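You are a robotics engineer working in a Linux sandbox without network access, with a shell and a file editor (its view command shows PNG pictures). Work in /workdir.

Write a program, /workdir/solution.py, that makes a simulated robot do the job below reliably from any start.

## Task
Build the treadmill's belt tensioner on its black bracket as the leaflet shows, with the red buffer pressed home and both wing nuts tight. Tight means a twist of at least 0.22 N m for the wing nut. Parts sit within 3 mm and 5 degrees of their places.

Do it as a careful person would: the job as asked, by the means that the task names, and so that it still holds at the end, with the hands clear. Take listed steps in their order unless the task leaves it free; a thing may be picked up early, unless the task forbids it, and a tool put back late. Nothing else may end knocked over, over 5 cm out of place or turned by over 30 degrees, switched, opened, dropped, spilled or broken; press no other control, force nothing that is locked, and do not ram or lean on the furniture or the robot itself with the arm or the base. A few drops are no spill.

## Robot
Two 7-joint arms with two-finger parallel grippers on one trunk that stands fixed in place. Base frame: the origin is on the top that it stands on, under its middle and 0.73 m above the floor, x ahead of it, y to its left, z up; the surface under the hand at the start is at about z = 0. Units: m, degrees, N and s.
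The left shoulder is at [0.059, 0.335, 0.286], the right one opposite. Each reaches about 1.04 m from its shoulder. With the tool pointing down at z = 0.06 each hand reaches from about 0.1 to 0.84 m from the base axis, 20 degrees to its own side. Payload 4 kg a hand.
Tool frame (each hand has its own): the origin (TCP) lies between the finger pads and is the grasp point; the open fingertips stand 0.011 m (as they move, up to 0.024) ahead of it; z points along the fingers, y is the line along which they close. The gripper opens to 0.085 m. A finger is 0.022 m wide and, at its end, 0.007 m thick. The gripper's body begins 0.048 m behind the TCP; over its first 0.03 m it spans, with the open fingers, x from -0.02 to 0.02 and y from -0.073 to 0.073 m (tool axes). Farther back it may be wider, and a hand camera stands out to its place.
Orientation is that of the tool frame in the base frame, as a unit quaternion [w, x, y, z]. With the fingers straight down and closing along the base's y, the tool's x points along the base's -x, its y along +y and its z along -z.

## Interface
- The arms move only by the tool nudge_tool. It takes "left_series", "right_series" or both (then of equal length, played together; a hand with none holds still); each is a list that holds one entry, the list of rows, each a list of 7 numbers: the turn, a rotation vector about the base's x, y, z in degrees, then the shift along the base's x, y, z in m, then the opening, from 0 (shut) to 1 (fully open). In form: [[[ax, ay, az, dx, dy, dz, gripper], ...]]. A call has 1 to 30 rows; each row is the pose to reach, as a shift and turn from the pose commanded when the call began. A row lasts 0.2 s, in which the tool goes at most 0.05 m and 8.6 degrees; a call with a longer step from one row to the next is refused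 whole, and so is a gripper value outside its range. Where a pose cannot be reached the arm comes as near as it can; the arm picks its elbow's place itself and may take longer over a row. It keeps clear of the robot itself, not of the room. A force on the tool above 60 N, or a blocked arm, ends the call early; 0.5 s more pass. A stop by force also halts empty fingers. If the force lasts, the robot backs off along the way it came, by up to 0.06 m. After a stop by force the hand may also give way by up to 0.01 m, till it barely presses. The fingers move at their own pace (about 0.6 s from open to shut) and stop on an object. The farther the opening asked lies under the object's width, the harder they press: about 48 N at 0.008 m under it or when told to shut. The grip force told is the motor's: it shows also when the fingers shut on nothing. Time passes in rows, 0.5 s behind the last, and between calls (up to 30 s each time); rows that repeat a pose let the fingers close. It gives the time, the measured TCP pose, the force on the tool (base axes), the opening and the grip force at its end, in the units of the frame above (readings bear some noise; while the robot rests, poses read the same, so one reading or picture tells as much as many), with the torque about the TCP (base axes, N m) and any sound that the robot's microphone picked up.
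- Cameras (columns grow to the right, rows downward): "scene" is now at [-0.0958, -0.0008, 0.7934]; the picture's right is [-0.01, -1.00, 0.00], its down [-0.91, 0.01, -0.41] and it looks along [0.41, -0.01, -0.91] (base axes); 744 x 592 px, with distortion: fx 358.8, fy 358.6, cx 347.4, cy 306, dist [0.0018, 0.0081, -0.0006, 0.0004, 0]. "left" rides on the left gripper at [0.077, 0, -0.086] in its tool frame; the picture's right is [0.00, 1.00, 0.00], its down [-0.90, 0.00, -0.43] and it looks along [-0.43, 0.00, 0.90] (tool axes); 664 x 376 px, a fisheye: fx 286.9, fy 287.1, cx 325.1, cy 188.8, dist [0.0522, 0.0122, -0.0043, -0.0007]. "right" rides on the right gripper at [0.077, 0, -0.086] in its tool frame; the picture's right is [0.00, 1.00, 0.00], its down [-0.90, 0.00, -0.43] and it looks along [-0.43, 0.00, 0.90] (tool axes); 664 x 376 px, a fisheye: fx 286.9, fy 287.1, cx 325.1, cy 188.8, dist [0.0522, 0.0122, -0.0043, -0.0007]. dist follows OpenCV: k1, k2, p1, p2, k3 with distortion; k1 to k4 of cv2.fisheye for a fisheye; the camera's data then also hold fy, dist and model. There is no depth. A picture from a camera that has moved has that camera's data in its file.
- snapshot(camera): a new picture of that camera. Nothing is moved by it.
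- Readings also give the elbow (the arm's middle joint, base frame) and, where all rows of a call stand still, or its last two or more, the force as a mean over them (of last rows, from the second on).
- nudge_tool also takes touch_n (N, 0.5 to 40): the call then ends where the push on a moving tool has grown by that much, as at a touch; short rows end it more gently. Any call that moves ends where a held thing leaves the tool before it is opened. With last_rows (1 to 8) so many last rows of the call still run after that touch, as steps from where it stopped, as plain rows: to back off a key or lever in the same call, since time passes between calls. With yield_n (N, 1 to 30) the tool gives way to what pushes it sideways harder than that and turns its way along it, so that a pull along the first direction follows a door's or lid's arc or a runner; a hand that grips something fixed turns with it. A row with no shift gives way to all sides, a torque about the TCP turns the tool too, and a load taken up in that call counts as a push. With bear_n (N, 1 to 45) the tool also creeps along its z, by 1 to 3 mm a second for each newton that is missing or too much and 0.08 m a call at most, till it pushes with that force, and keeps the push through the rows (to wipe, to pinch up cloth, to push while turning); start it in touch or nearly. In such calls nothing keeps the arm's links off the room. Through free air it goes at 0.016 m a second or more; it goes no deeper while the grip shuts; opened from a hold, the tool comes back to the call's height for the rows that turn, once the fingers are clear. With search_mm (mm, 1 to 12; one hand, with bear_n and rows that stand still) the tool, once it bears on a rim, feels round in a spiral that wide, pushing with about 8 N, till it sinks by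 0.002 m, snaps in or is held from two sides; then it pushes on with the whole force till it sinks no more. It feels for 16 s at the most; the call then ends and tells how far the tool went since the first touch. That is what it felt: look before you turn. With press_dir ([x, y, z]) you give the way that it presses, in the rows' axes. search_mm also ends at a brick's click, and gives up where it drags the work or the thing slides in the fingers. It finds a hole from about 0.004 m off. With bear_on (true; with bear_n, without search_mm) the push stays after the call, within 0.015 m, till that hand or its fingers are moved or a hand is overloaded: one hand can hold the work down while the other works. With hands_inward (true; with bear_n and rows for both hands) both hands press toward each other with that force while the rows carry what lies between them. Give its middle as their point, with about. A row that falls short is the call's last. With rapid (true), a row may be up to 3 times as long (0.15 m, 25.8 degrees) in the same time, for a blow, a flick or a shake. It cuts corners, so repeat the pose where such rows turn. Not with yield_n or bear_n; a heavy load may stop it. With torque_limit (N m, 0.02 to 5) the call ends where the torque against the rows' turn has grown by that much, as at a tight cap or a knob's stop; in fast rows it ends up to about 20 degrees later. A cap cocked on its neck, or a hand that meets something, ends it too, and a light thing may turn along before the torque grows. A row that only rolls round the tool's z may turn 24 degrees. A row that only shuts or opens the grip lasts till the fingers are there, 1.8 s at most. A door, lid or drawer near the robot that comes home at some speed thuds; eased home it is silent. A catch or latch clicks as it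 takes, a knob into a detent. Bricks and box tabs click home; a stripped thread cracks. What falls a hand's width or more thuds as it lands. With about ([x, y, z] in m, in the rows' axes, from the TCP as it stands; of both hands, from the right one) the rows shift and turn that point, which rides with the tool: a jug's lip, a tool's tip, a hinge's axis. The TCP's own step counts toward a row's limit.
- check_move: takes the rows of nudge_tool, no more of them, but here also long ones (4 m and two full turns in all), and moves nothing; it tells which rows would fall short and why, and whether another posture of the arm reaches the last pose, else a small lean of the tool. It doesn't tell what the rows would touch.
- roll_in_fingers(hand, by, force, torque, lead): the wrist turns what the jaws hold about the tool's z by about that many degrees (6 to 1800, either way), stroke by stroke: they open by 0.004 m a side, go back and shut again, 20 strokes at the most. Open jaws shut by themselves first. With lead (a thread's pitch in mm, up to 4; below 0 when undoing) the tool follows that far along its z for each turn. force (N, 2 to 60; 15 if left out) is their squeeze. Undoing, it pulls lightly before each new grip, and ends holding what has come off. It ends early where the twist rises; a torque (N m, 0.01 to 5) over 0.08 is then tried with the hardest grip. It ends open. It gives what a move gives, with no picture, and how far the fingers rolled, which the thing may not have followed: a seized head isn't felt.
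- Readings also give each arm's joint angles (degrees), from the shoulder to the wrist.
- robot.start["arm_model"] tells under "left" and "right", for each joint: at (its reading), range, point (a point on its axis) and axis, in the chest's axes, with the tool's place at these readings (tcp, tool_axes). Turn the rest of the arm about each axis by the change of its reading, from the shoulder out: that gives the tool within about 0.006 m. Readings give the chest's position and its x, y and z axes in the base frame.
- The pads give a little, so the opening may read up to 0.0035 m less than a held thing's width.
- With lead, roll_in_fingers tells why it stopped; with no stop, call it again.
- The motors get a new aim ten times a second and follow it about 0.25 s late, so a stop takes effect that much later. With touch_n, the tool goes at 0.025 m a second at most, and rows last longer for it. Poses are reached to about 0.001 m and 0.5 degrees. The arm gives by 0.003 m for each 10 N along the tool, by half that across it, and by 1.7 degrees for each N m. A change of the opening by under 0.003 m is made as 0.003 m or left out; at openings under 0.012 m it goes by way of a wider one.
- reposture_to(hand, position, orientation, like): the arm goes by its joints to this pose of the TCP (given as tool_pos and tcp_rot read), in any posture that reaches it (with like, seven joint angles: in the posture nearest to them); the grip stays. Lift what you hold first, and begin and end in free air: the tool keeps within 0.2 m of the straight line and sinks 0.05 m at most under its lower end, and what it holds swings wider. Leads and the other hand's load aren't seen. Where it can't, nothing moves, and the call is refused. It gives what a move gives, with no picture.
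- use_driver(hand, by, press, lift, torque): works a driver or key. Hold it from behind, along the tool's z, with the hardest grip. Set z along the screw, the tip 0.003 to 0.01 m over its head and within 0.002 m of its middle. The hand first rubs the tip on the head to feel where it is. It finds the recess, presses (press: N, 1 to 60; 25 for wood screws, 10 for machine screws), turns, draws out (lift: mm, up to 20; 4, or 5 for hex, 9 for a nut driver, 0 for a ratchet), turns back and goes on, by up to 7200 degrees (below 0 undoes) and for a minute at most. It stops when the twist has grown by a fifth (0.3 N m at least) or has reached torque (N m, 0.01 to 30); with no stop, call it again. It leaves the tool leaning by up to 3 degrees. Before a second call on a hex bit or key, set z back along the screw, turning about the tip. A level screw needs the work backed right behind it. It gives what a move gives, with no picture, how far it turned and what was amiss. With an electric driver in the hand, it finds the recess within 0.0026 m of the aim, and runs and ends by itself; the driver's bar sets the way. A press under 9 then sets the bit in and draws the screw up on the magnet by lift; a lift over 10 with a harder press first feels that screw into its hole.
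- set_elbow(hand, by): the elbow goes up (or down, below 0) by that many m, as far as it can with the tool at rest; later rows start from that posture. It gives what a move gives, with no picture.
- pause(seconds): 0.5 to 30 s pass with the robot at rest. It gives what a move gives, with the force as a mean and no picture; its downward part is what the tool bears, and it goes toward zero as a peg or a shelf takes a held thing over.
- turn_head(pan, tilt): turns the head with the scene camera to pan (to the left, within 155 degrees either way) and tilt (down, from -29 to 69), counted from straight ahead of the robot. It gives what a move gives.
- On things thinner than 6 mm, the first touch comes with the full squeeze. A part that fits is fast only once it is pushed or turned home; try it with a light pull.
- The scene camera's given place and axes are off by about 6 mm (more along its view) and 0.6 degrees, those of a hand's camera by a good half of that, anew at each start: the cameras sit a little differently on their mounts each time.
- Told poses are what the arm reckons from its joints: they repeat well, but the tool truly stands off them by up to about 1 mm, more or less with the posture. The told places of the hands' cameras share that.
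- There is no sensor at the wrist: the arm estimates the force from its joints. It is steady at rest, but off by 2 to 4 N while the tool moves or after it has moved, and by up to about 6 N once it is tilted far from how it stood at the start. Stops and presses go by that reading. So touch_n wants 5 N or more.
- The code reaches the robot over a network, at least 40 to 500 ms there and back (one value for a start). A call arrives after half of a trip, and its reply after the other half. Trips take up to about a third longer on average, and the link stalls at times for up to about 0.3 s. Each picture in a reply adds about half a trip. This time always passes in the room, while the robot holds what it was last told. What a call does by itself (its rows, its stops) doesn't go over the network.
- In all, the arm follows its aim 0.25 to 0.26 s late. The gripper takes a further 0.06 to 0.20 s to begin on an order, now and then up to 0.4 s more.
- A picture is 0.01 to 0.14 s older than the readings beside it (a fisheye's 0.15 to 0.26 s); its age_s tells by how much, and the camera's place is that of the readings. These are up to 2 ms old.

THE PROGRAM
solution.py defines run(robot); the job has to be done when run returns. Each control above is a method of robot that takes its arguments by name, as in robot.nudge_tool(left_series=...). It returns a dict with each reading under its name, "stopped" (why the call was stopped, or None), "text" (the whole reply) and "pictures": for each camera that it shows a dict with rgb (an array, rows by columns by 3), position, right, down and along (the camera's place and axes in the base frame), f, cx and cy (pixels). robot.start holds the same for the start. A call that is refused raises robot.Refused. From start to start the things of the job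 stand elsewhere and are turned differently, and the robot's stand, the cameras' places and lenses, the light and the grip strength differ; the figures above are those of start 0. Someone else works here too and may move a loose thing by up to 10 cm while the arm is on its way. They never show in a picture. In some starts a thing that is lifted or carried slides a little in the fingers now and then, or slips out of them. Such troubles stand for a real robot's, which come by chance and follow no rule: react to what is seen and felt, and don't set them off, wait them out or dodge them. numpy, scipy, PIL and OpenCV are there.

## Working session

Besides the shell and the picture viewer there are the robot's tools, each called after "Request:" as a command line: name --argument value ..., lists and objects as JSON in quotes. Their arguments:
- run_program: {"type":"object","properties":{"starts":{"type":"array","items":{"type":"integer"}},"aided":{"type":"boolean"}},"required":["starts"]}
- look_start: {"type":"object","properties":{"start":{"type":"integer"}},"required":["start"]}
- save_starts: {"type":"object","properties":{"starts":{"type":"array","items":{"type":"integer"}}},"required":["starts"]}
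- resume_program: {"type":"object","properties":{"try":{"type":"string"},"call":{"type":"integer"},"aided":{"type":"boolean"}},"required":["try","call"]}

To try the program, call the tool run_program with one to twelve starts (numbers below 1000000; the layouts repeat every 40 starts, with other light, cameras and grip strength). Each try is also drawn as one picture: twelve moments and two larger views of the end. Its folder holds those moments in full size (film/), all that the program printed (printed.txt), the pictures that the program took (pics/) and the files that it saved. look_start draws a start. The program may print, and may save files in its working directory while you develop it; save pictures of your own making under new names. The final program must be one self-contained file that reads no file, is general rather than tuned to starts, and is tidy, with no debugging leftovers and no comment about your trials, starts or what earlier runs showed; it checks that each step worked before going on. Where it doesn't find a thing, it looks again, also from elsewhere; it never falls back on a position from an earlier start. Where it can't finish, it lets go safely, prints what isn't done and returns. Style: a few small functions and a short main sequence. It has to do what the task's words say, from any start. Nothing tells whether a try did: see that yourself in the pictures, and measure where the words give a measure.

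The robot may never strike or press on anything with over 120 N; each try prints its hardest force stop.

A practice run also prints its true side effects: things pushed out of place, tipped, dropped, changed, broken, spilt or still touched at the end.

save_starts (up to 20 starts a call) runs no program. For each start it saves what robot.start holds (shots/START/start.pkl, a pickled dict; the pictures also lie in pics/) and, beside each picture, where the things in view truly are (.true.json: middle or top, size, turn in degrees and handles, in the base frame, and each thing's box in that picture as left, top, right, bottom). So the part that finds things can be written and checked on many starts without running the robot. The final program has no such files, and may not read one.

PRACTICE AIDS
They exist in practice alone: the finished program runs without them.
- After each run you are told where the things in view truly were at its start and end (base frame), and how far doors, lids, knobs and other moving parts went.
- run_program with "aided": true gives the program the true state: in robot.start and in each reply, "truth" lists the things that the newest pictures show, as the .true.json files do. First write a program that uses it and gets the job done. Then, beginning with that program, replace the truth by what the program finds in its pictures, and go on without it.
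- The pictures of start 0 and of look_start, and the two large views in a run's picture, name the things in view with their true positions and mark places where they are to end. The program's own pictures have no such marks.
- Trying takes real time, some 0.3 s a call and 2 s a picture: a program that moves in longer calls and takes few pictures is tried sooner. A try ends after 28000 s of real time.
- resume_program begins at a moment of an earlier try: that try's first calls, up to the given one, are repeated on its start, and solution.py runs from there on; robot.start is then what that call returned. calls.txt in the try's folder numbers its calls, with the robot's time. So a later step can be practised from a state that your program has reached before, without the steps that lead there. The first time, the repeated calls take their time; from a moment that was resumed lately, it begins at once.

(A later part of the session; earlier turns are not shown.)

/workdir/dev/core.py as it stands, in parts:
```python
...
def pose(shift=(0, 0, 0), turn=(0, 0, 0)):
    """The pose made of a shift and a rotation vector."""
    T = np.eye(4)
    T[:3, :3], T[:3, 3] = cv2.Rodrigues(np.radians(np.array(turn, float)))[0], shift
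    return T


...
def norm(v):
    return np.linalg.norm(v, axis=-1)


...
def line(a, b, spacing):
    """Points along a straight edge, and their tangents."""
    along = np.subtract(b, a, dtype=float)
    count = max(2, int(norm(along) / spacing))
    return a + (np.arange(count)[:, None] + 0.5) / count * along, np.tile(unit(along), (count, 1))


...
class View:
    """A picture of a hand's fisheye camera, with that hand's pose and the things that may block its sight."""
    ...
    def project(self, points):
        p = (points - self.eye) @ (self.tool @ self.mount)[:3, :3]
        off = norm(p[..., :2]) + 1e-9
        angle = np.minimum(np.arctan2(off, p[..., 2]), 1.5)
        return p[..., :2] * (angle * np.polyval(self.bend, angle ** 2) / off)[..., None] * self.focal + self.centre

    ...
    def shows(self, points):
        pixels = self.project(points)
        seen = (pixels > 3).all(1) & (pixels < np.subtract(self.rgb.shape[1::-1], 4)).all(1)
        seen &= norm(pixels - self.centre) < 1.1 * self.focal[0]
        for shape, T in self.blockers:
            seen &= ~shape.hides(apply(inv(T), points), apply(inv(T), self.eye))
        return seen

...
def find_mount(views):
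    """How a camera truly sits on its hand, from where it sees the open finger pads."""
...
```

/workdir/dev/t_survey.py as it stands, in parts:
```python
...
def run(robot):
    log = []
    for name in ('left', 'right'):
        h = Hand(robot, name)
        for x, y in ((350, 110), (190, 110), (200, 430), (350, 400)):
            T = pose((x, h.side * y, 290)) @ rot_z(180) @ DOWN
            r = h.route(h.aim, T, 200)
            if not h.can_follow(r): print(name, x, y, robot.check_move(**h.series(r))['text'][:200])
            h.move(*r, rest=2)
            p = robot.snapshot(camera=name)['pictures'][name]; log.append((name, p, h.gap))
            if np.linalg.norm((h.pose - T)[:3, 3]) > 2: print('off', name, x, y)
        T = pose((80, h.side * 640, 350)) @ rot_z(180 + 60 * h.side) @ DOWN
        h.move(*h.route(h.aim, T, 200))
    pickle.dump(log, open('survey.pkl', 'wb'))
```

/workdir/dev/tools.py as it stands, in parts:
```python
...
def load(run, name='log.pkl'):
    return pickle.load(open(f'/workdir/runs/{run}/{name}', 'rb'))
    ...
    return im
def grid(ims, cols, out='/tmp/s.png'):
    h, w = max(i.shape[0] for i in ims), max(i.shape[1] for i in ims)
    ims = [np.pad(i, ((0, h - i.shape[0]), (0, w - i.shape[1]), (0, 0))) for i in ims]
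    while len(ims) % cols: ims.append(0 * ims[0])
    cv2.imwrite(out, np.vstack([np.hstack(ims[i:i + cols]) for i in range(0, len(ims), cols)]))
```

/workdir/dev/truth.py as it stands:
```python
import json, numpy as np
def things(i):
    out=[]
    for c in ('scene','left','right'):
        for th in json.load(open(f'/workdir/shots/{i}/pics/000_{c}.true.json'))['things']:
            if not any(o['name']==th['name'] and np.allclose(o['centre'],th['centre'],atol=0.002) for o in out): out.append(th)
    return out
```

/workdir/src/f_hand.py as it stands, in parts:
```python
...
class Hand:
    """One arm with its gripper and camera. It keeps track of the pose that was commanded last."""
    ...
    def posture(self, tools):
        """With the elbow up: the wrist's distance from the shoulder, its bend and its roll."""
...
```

```bash
cd /workdir; cut -c1-170 runs/013_start2/printed.txt | sed 's/stop  //' | head -90
```

```text
push t 139.8 [250.6 105.1  76.2] yaw -140.0 F [-1.8 -0.3  1.7] T [ 0.17 -0.02 -0.05] gap 15.9 41.7 []
stroke 0 t 142.7 [249.7 104.6  75.7] yaw 40.2 F [-3.4 -0.6  0.4] T [ 0.03 -0.23 -0.09] gap 15.9 41.8 []
regrip t 150.2 [250.6 104.8  74.3] yaw -140.2 F [-2.4  0.5 -2. ] T [ 0.17 -0.08 -0.18] gap 15.9 41.5 []
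stroke 1 t 153.1 [249.8 104.7  73.7] yaw 39.9 F [-2.9  1.  -1.9] T [ 0.05 -0.23 -0.27] gap 15.9 41.8 []
regrip t 159.3 [250.6 105.   73.4] yaw -140.1 F [-1.5  0.5 -1.7] T [ 0.   -0.08 -0.12] gap 15.9 41.8 []
stroke 2 t 162.2 [249.9 104.5  72.5] yaw 39.6 F [-5.1 -2.8 -1.3] T [ 0.31 -0.14 -0.01] gap 15.9 41.6 []
regrip t 168.3 [250.3 104.9  72.8] yaw -140.1 F [-2.  -0.5 -1.8] T [ 0.28 -0.04  0.  ] gap 15.9 41.3 []
stroke 3 t 171.2 [249.9 104.6  72.4] yaw 39.8 F [-2.9 -0.6 -1.6] T [ 0.07 -0.14 -0.08] gap 15.9 42.2 []
regrip t 177.4 [250.7 104.8  72.3] yaw -140.1 F [-2.   0.5 -2. ] T [ 0.2  -0.13  0.03] gap 15.9 41.7 []
stroke 4 t 180.4 [250.1 104.8  71.7] yaw 40.0 F [-1.3  0.2 -2.3] T [ 0.1  -0.05  0.21] gap 15.9 41.6 []
regrip t 187.9 [250.4 104.9  71.9] yaw -140.0 F [-2.5 -0.8 -1.8] T [ 0.26 -0.32 -0.16] gap 15.9 41.5 []
stroke 5 t 190.7 [250.1 104.8  71.2] yaw 39.7 F [-1.7  1.7 -0.7] T [ 0.04 -0.15  0.03] gap 15.9 41.4 []
regrip t 197.4 [250.2 104.8  71.5] yaw -139.9 F [-1.3  0.3 -1.2] T [0.15 0.04 0.05] gap 15.9 41.5 []
stroke 6 t 200.3 [250.4 104.9  70.5] yaw 39.6 F [-2.2 -0.6 -0.6] T [ 0.29 -0.05  0.  ] gap 15.9 41.8 []
regrip t 206.4 [250.6 105.   70.6] yaw -139.9 F [-0.7 -1.3 -1.7] T [ 0.2  -0.02 -0.12] gap 15.9 41.5 []
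stroke 7 t 209.5 [250.1 104.8  70. ] yaw 39.9 F [-1.9  0.2 -2.7] T [ 0.05 -0.2  -0.14] gap 15.9 41.5 []
regrip t 215.7 [250.4 104.9  69.9] yaw -139.8 F [-2.3 -0.5 -1. ] T [ 0.15 -0.14  0.04] gap 15.9 41.8 []
stroke 8 t 218.5 [250.4 104.8  69.3] yaw 39.7 F [-2.  -0.2 -1.6] T [ 0.24 -0.11 -0.04] gap 15.9 42.0 []
regrip t 225.8 [250.6 104.9  69.7] yaw -140.2 F [-1.9  0.6 -1.7] T [ 0.13 -0.04 -0.17] gap 15.9 41.9 []
stroke 9 0 t 226.8 [250.6 104.9  69.6] yaw -154.9 F [-1.2  0.2 -0.9] T [ 0.08 -0.02  0.  ] gap 15.9 42.6 []
stroke 9 1 t 227.9 [250.5 105.   69.6] yaw -170.1 F [-0.3  1.  -1.8] T [-0.08  0.07 -0.04] gap 15.9 41.4 []
stroke 9 2 t 228.9 [250.5 105.   69.5] yaw 175.2 F [-0.3 -1.3 -1.6] T [ 0.21 -0.03 -0.15] gap 15.9 41.9 []
stroke 9 3 t 230.0 [250.5 105.1  69.5] yaw 160.2 F [-3.3  0.   1.5] T [ 0.24 -0.25  0.01] gap 15.9 41.9 []
stroke 9 4 t 231.0 [250.5 105.1  69.4] yaw 145.1 F [-1.3  1.   1. ] T [ 0.02 -0.19 -0.08] gap 15.9 41.8 []
stroke 9 5 t 232.1 [250.6 105.2  69.4] yaw 130.1 F [-2.5  0.7  1.3] T [ 0.03 -0.1   0.17] gap 15.9 41.4 []
stroke 9 6 t 233.1 [250.6 105.2  69.3] yaw 114.9 F [-1.8  0.3  1.4] T [ 0.08 -0.25 -0.32] gap 15.9 42.2 []
stroke 9 7 t 234.2 [250.6 105.1  69.2] yaw 100.1 F [-1.4  1.2  1.8] T [ 0.1  -0.23 -0.05] gap 15.9 41.9 []
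stroke 9 8 t 235.2 [250.6 105.2  69.2] yaw 85.1 F [-1.   0.7  1.3] T [ 0.1  -0.07 -0.13] gap 15.9 42.1 []
stroke 9 9 t 236.2 [250.7 105.2  69.1] yaw 70.0 F [-1.8 -0.4  2.9] T [ 0.18 -0.11 -0.02] gap 15.9 41.4 []
stroke 9 10 t 237.3 [250.7 105.1  69. ] yaw 54.8 F [-0.9  0.1  3.7] T [ 0.23 -0.24 -0.09] gap 15.9 41.7 []
stroke 9 11 t 238.3 [250.8 105.1  69. ] yaw 40.0 F [-1.7  1.8  1.6] T [-0.01 -0.25 -0.1 ] gap 15.9 42.3 []
regrip t 244.5 [250.5 104.8  68.4] yaw -140.0 F [-4.3 -0.4 -3. ] T [ 0.37 -0.45  0.04] gap 15.9 41.2 []
stroke 10 0 t 245.6 [250.4 104.9  68.3] yaw -155.2 F [-1.3  0.4 -2.1] T [ 0.14  0.01 -0.12] gap 15.9 41.6 []
stroke 10 1 t 246.6 [250.4 104.9  68.3] yaw -169.9 F [-2.6 -0.2 -2.9] T [ 0.04 -0.31 -0.08] gap 15.9 42.2 []
stroke 10 2 t 247.7 [250.4 105.   68.2] yaw 174.8 F [-2.3  1.  -2.8] T [-0.07 -0.41 -0.1 ] gap 15.9 41.5 []
stroke 10 3 t 248.7 [250.4 105.1  68.2] yaw 160.2 F [-0.2 -0.3 -2.3] T [ 0.08 -0.11 -0.16] gap 15.9 41.5 []
stroke 10 4 t 249.8 [250.4 105.1  68.1] yaw 144.8 F [-2.2 -0.6 -2.1] T [ 0.1  -0.24 -0.07] gap 15.9 41.9 []
stroke 10 5 t 250.8 [250.4 105.2  68.1] yaw 129.9 F [-1.3  0.8 -3.4] T [-0.1  -0.11 -0.11] gap 15.9 41.4 []
stroke 10 6 t 251.8 [250.5 105.2  68. ] yaw 114.9 F [-1.8  0.8 -2. ] T [-0.01 -0.31 -0.06] gap 15.9 41.6 []
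stroke 10 7 t 252.9 [250.5 105.2  68. ] yaw 100.1 F [-0.9 -1.8 -2.2] T [ 0.2  -0.06 -0.16] gap 15.9 42.2 []
stroke 10 8 t 253.9 [250.6 105.2  67.9] yaw 85.0 F [-1.3  0.9  1.3] T [-0.09 -0.12 -0.05] gap 15.9 41.3 []
stroke 10 9 t 255.0 [250.7 105.2  67.8] yaw 70.0 F [-1.  -1.5  1.4] T [ 0.37 -0.08  0.01] gap 15.9 41.5 []
stroke 10 10 t 256.0 [250.7 105.1  67.8] yaw 55.0 F [-1.3  0.2  0.2] T [ 0.1  -0.09 -0.12] gap 15.9 42.2 []
stroke 10 11 t 257.1 [250.7 105.   67.7] yaw 40.0 F [-2.8  0.5  1.8] T [ 0.1  -0.25 -0.05] gap 15.9 41.5 []
regrip t 263.2 [250.6 104.7  67.1] yaw -139.9 F [-1.8  0.6 -2.4] T [ 0.01 -0.13 -0.11] gap 15.9 41.8 []
stroke 11 0 t 264.3 [250.6 104.8  67.1] yaw -155.0 F [-1.7 -0.7 -1.4] T [ 0.29 -0.2  -0.05] gap 15.9 41.7 []
stroke 11 1 t 265.3 [250.6 104.8  67. ] yaw -169.9 F [-1.  -1.1 -3. ] T [ 0.22 -0.21  0.02] gap 15.9 41.5 []
stroke 11 2 t 266.4 [250.6 104.7  67. ] yaw 175.0 F [-2.4 -0.9 -1.6] T [ 0.27 -0.32 -0.05] gap 15.9 41.6 []
stroke 11 3 t 267.4 [250.6 104.7  67. ] yaw 160.0 F [-1.3  0.  -2.1] T [-0.06 -0.16 -0.06] gap 15.9 41.5 []
stroke 11 4 t 268.5 [250.6 104.8  67. ] yaw 145.0 F [-1.5 -1.2 -2.5] T [ 0.23 -0.27 -0.06] gap 15.9 42.0 []
stroke 11 5 t 269.6 [250.6 104.8  67. ] yaw 130.1 F [-1.8 -0.4  1.9] T [ 0.25 -0.26  0.1 ] gap 15.9 41.5 []
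stroke 11 6 t 270.6 [250.5 104.8  67. ] yaw 115.0 F [-0.2 -1.   1.4] T [ 0.27 -0.05  0.18] gap 15.9 42.1 []
stroke 11 7 t 271.6 [250.6 104.8  67. ] yaw 99.9 F [-2.7 -1.3  1.7] T [ 0.48 -0.12 -0.17] gap 15.9 41.8 []
stroke 11 8 t 272.7 [250.6 104.8  67. ] yaw 84.7 F [-2.2 -0.8  1. ] T [ 0.23 -0.15 -0.08] gap 15.9 42.3 []
stroke 11 9 t 273.8 [250.6 104.7  67. ] yaw 69.9 F [-2.2  0.3  1.2] T [ 0.05 -0.37 -0.16] gap 15.9 42.1 []
stroke 11 10 t 274.8 [250.6 104.7  67. ] yaw 55.0 F [-2.3  0.9  0.9] T [-0.09 -0.1  -0.11] gap 15.9 41.6 []
stroke 11 11 t 275.8 [250.5 104.6  67. ] yaw 39.9 F [-0.3  0.2  1.7] T [ 0.18  0.   -0.06] gap 15.9 41.9 []
regrip t 282.2 [250.6 104.5  67.5] yaw -140.1 F [-2.3  0.8  3.6] T [ 0.19 -0.17 -0.07] gap 15.9 41.9 []
stroke 12 0 t 283.3 [250.8 104.6  67.3] yaw -154.9 F [-1.9  0.6  1.6] T [ 0.06 -0.4  -0.13] gap 15.2 42.4 []
stroke 12 1 t 284.3 [250.8 104.7  67.2] yaw -169.9 F [-1.5 -0.4  0.1] T [ 0.11 -0.22  0.18] gap 14.9 41.7 []
stroke 12 2 t 285.4 [250.8 104.7  67.2] yaw 175.8 F [-1.8 -2.2  1.7] T [ 0.29 -0.14  0.4 ] gap 15.2 41.5 []
stroke 12 3 t 286.4 [250.9 104.7  67.2] yaw 161.2 F [-4.9 -2.3  3.7] T [ 0.4  -0.53  0.78] gap 15.2 41.6 []
stroke 12 4 t 287.5 [251.  104.7  67.2] yaw 146.6 F [-3.5 -1.1  3.8] T [ 0.17 -0.18  1.  ] gap 15.9 41.7 []
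stroke 12 5 t 288.5 [251.3 104.6  66.9] yaw 132.2 F [-2.4 -1.3  3.2] T [0.33 0.11 1.2 ] gap 16.4 41.5 []
stroke 12 6 t 289.6 [251.3 104.6  66.9] yaw 117.9 F [-4.9 -0.2  3.1] T [-0.31 -0.74  1.34] gap 17.2 41.7 []
stroke 12 7 t 290.6 [251.2 104.6  66.7] yaw 103.1 F [-0.9  0.4  5.2] T [0.18 0.15 1.64] gap 20.0 41.6 []
open t 293.9 [251.  104.8  66.7] yaw 102.0 F [-2.4 -1.1 -1.7] T [ 0.31 -0.36 -0.08] gap 47.6 0.1 []
```

```bash
cd /workdir
cat > /tmp/a.py <<'EOF'
from tools import *
from truth import things
def ortho(v, xs, ys, z):
    P = np.stack(np.broadcast_arrays(xs[:, None], ys[None, :], z), -1).astype(float)
    uv = v.project(P).astype(np.float32)
    return cv2.remap(v.rgb, uv, None, cv2.INTER_CUBIC)
rows = []
for run, st, picks in (('007_start39', 39, None), ('007_start23', 23, None)):
    L = load(run, 'survey.pkl'); b = [t for t in things(st) if 'board' in t['name']][0]['centre']; b = np.array(b) * 1000; print(b)
    xs, ys = b[0] + np.arange(170, -170, -0.4), b[1] + np.arange(335, -335, -0.4)
    best = np.full((len(xs), len(ys)), 1e9); im = np.zeros((len(xs), len(ys), 3), np.float32)
    for hand in ('left', 'right'):
        V = [View(p, g) for h, p, g in L if h == hand]; m = find_mount(V)
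        for v in V:
            v.mount = m; P = np.stack(np.broadcast_arrays(xs[::10, None], ys[None, ::10], 17.), -1)
            ok = v.shows(P.reshape(-1, 3)).reshape(P.shape[:2]); d = norm(P - v.eye) + 1e4 * ~ndimage.binary_erosion(ok, border_value=1, iterations=2)
            d = cv2.resize(d, (len(ys), len(xs)), interpolation=cv2.INTER_NEAREST); o = ortho(v, xs, ys, 17.); im[d < best] = o[d < best]; best = np.minimum(best, d)
    im = (im.clip(0, 1) * 255).astype(np.uint8)[:, :, ::-1].copy()
    for x in range(-150, 151, 50): cv2.line(im, (0, int((170 - x) / .4)), (25, int((170 - x) / .4)), (0, 0, 255)); cv2.putText(im, str(x), (0, int((170 - x) / .4) - 2), 0, .4, (0, 0, 255))
    for y in range(-300, 301, 50): cv2.line(im, (int((335 - y) / .4), 0), (int((335 - y) / .4), 25), (0, 0, 255)); cv2.putText(im, str(y), (int((335 - y) / .4) + 2, 12), 0, .4, (0, 0, 255))
    rows.append(im)
cv2.imwrite('/tmp/s.png', np.vstack(rows))
EOF
dev/py /tmp/a.py
```

```text
[ 335. -150.   11.]
[335. 250.  11.]
```

View /tmp/s.png

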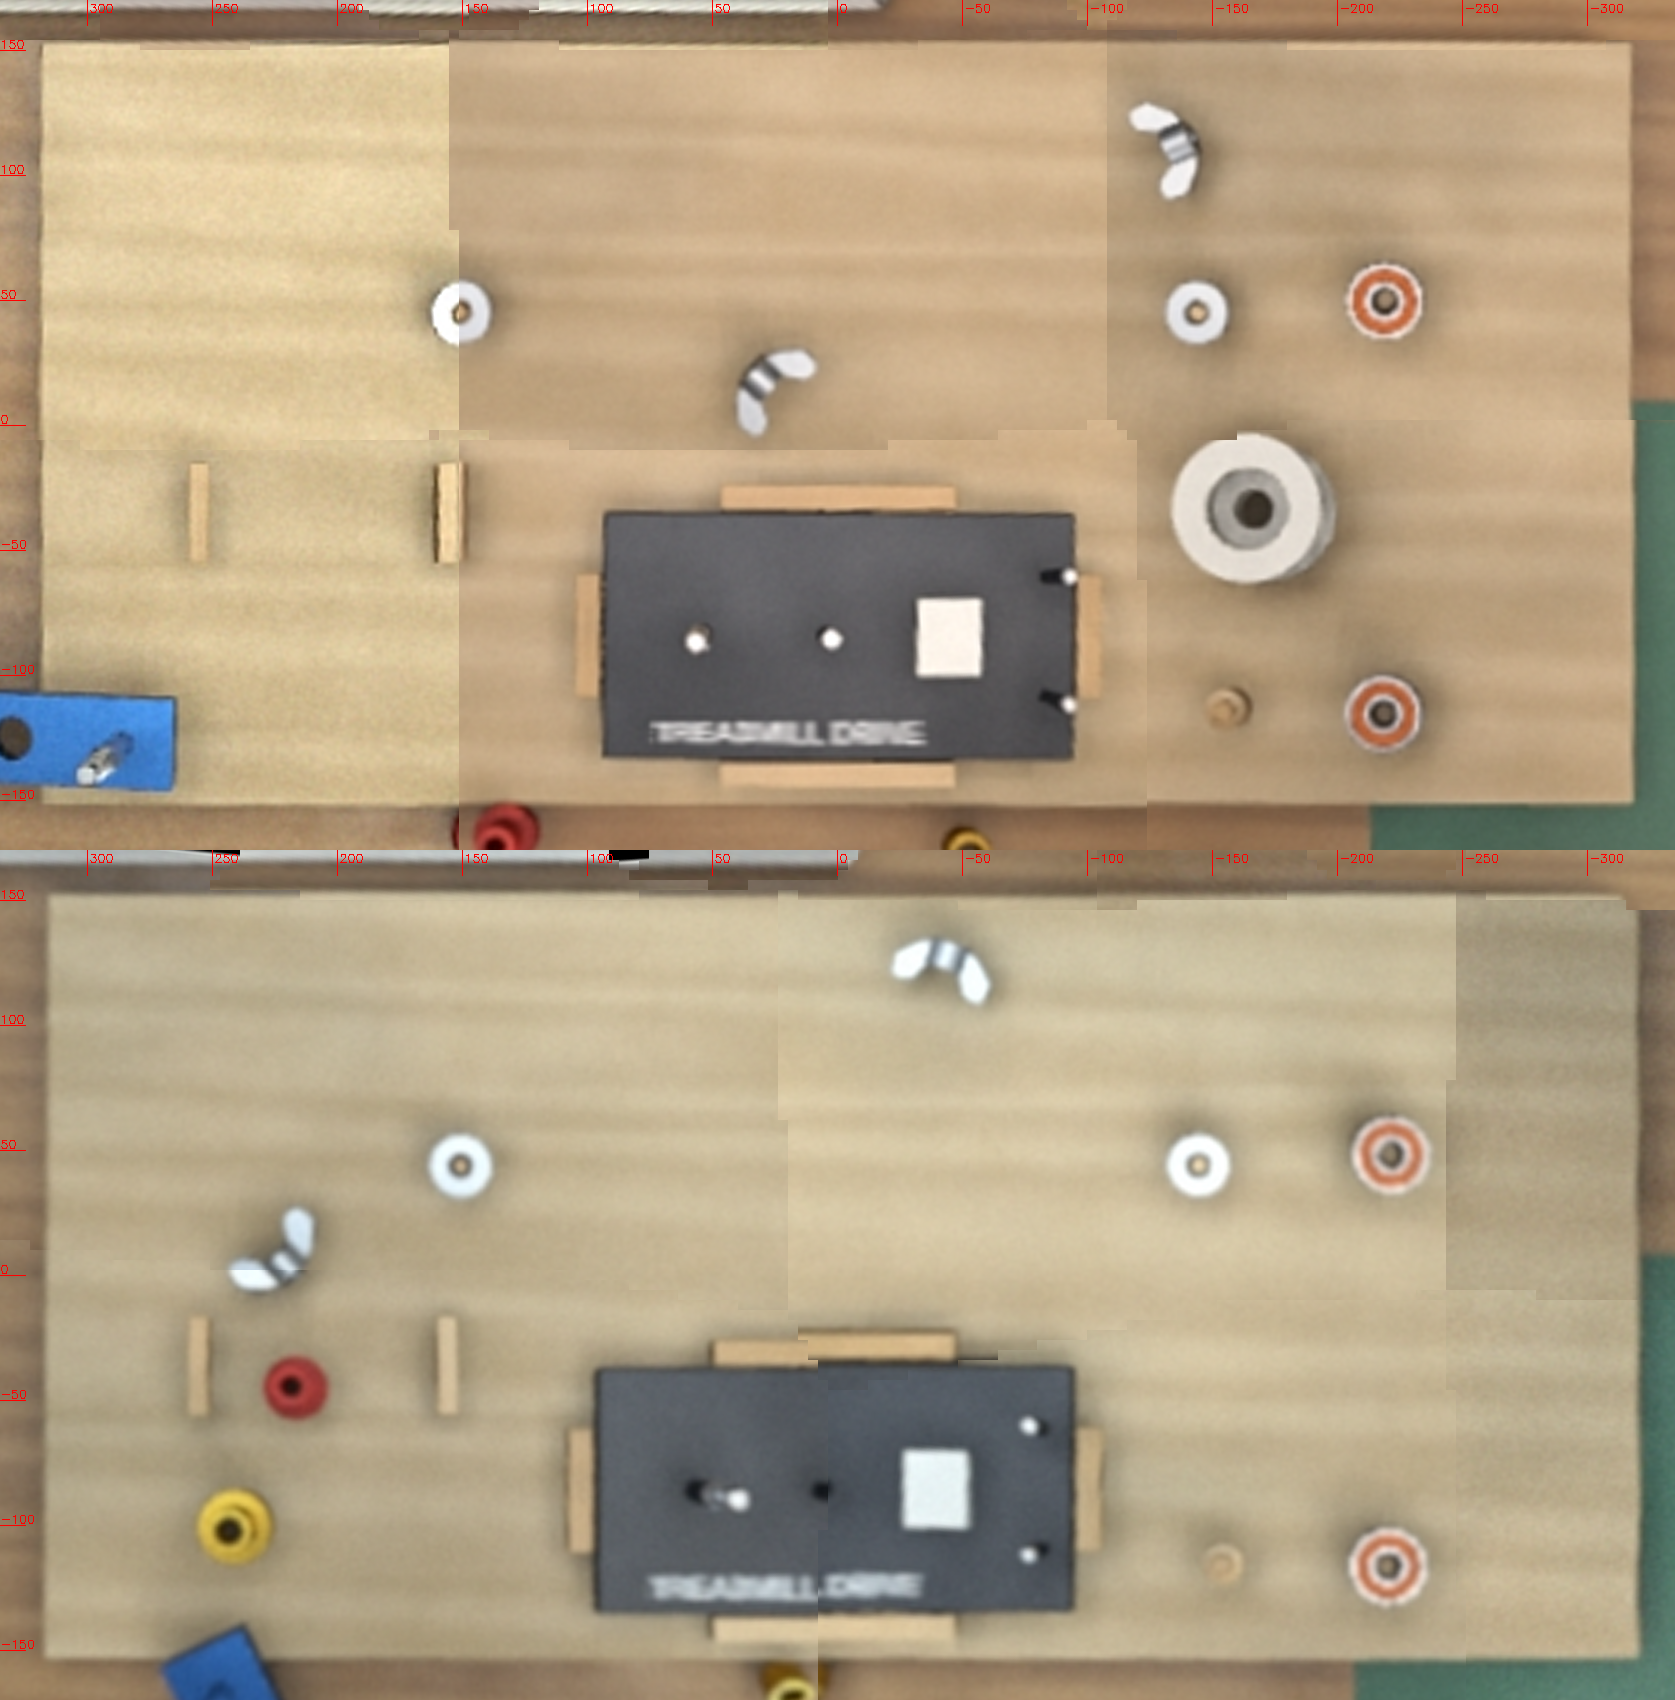

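```bash
cd /workdir; cat > /tmp/a.py <<'EOF'
from tools import *
class R: pass
for i in range(40):
    r = R(); r.start = pickle.load(open(f'../shots/{i}/start.pkl', 'rb')); out = f'{i:2d}'
    for h in ('left', 'right'):
        H = Hand(r, h); out += f' | {H.pose[:3,3].round()} {H.joints.round()} {np.round(H.posture(H.pose))}'
    if i < 6 or i == 23 or max(abs(r.start[h + '_joint angles'][4]) for h in ('left', 'right')) > 25: print(out)
ims = [cv2.resize(cv2.imread(f'../shots/{i}/pics/000_scene.png'), None, fx=.75, fy=.75) for i in (23, 39, 7, 20, 33, 10)]
grid(ims, 3)
EOF
dev/py /tmp/a.py | sed 's/\. / /g; s/\.\]/]/g; s/  */ /g'
```

```text
 0 | [467 278 275] [-12 18 -26 93 8 71 165] [509 70 172] | [ 438 -138 332] [ -0 20 -39 82 12 82 141] [ 556 81 -153]
 1 | [421 186 320] [-19 18 -54 90 15 79 142] [522 78 158] | [ 432 -160 309] [ -8 20 -45 89 14 78 142] [ 529 76 -155]
 2 | [416 195 318] [-14 15 -45 92 11 78 148] [515 77 159] | [ 430 -162 303] [ -7 19 -43 90 13 76 143] [ 524 75 -155]
 3 | [375 -38 261] [ 42 26 -11 81 5 73 126] [562 73 130] | [ 436 -550 272] [ -8 20 32 90 -11 72 -138] [525 71 150]
 4 | [375 -31 267] [ 34 27 -24 81 11 74 122] [561 73 131] | [ 495 -566 253] [ -9 30 31 81 -15 74 -138] [566 72 152]
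 5 | [454 74 346] [ 22 23 -17 72 6 86 142] [599 86 146] | [ 468 -451 348] [ 27 24 67 82 -22 88 -141] [561 83 164]
 6 | [454 74 355] [ 22 23 -17 70 7 88 142] [604 88 146] | [ 458 -293 289] [-44 39 -86 92 39 86 135] [ 510 72 -174]
 7 | [443 127 329] [ 6 20 -32 81 11 82 142] [561 81 151] | [ 462 -287 330] [-41 31 -78 86 30 88 144] [ 540 80 -174]
11 | [414 400 311] [ -66 42 -100 96 41 92 145] [ 495 75 -169] | [376 -26 315] [ 41 18 -4 83 1 79 135] [ 554 79 -135]
12 | [444 121 292] [ 3 23 -37 86 14 76 138] [541 75 151] | [ 491 -233 262] [-27 35 -67 88 33 78 137] [ 529 70 -167]
14 | [437 143 249] [ -0 23 -38 94 15 68 139] [504 66 153] | [ 443 -315 339] [-50 31 -85 88 31 89 145] [ 531 81 -177]
15 | [535 95 282] [ 10 35 -32 67 18 82 141] [614 81 153] | [ 450 -306 327] [-48 33 -85 89 33 88 142] [ 527 79 -176]
18 | [402 225 337] [-40 22 -80 92 22 84 138] [511 79 162] | [ 506 -200 288] [-16 32 -55 81 26 80 141] [ 562 76 -163]
20 | [376 -5 255] [ 44 23 -4 87 2 70 132] [539 70 133] | [ 417 -349 339] [116 -39 76 95 37 95 139] [506 80 177]
22 | [537 89 307] [ 12 35 -29 63 16 86 142] [630 85 153] | [ 474 -378 255] [ 40 29 71 97 -29 75 -143] [498 67 174]
23 | [403 481 306] [ -6 10 22 96 -4 74 -152] [ 498 74 -157] | [376 15 350] [ 49 21 2 72 -1 87 133] [ 599 87 -132]
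24 | [415 352 307] [118 -46 72 100 43 95 132] [ 481 74 -176] | [458 -42 253] [ 24 29 -18 80 9 73 137] [ 566 72 -143]
26 | [437 144 340] [ -1 19 -38 82 12 83 142] [558 82 153] | [ 481 -255 331] [-32 30 -69 82 28 87 144] [ 557 81 -169]
27 | [449 98 321] [ 16 21 -22 79 8 81 142] [570 81 149] | [ 442 -316 335] [-50 32 -86 89 32 89 144] [ 527 80 -177]
38 | [457 295 315] [-44 33 -82 89 33 86 142] [526 77 175] | [454 -78 318] [ 22 23 -17 77 7 81 142] [ 579 81 -147]
```

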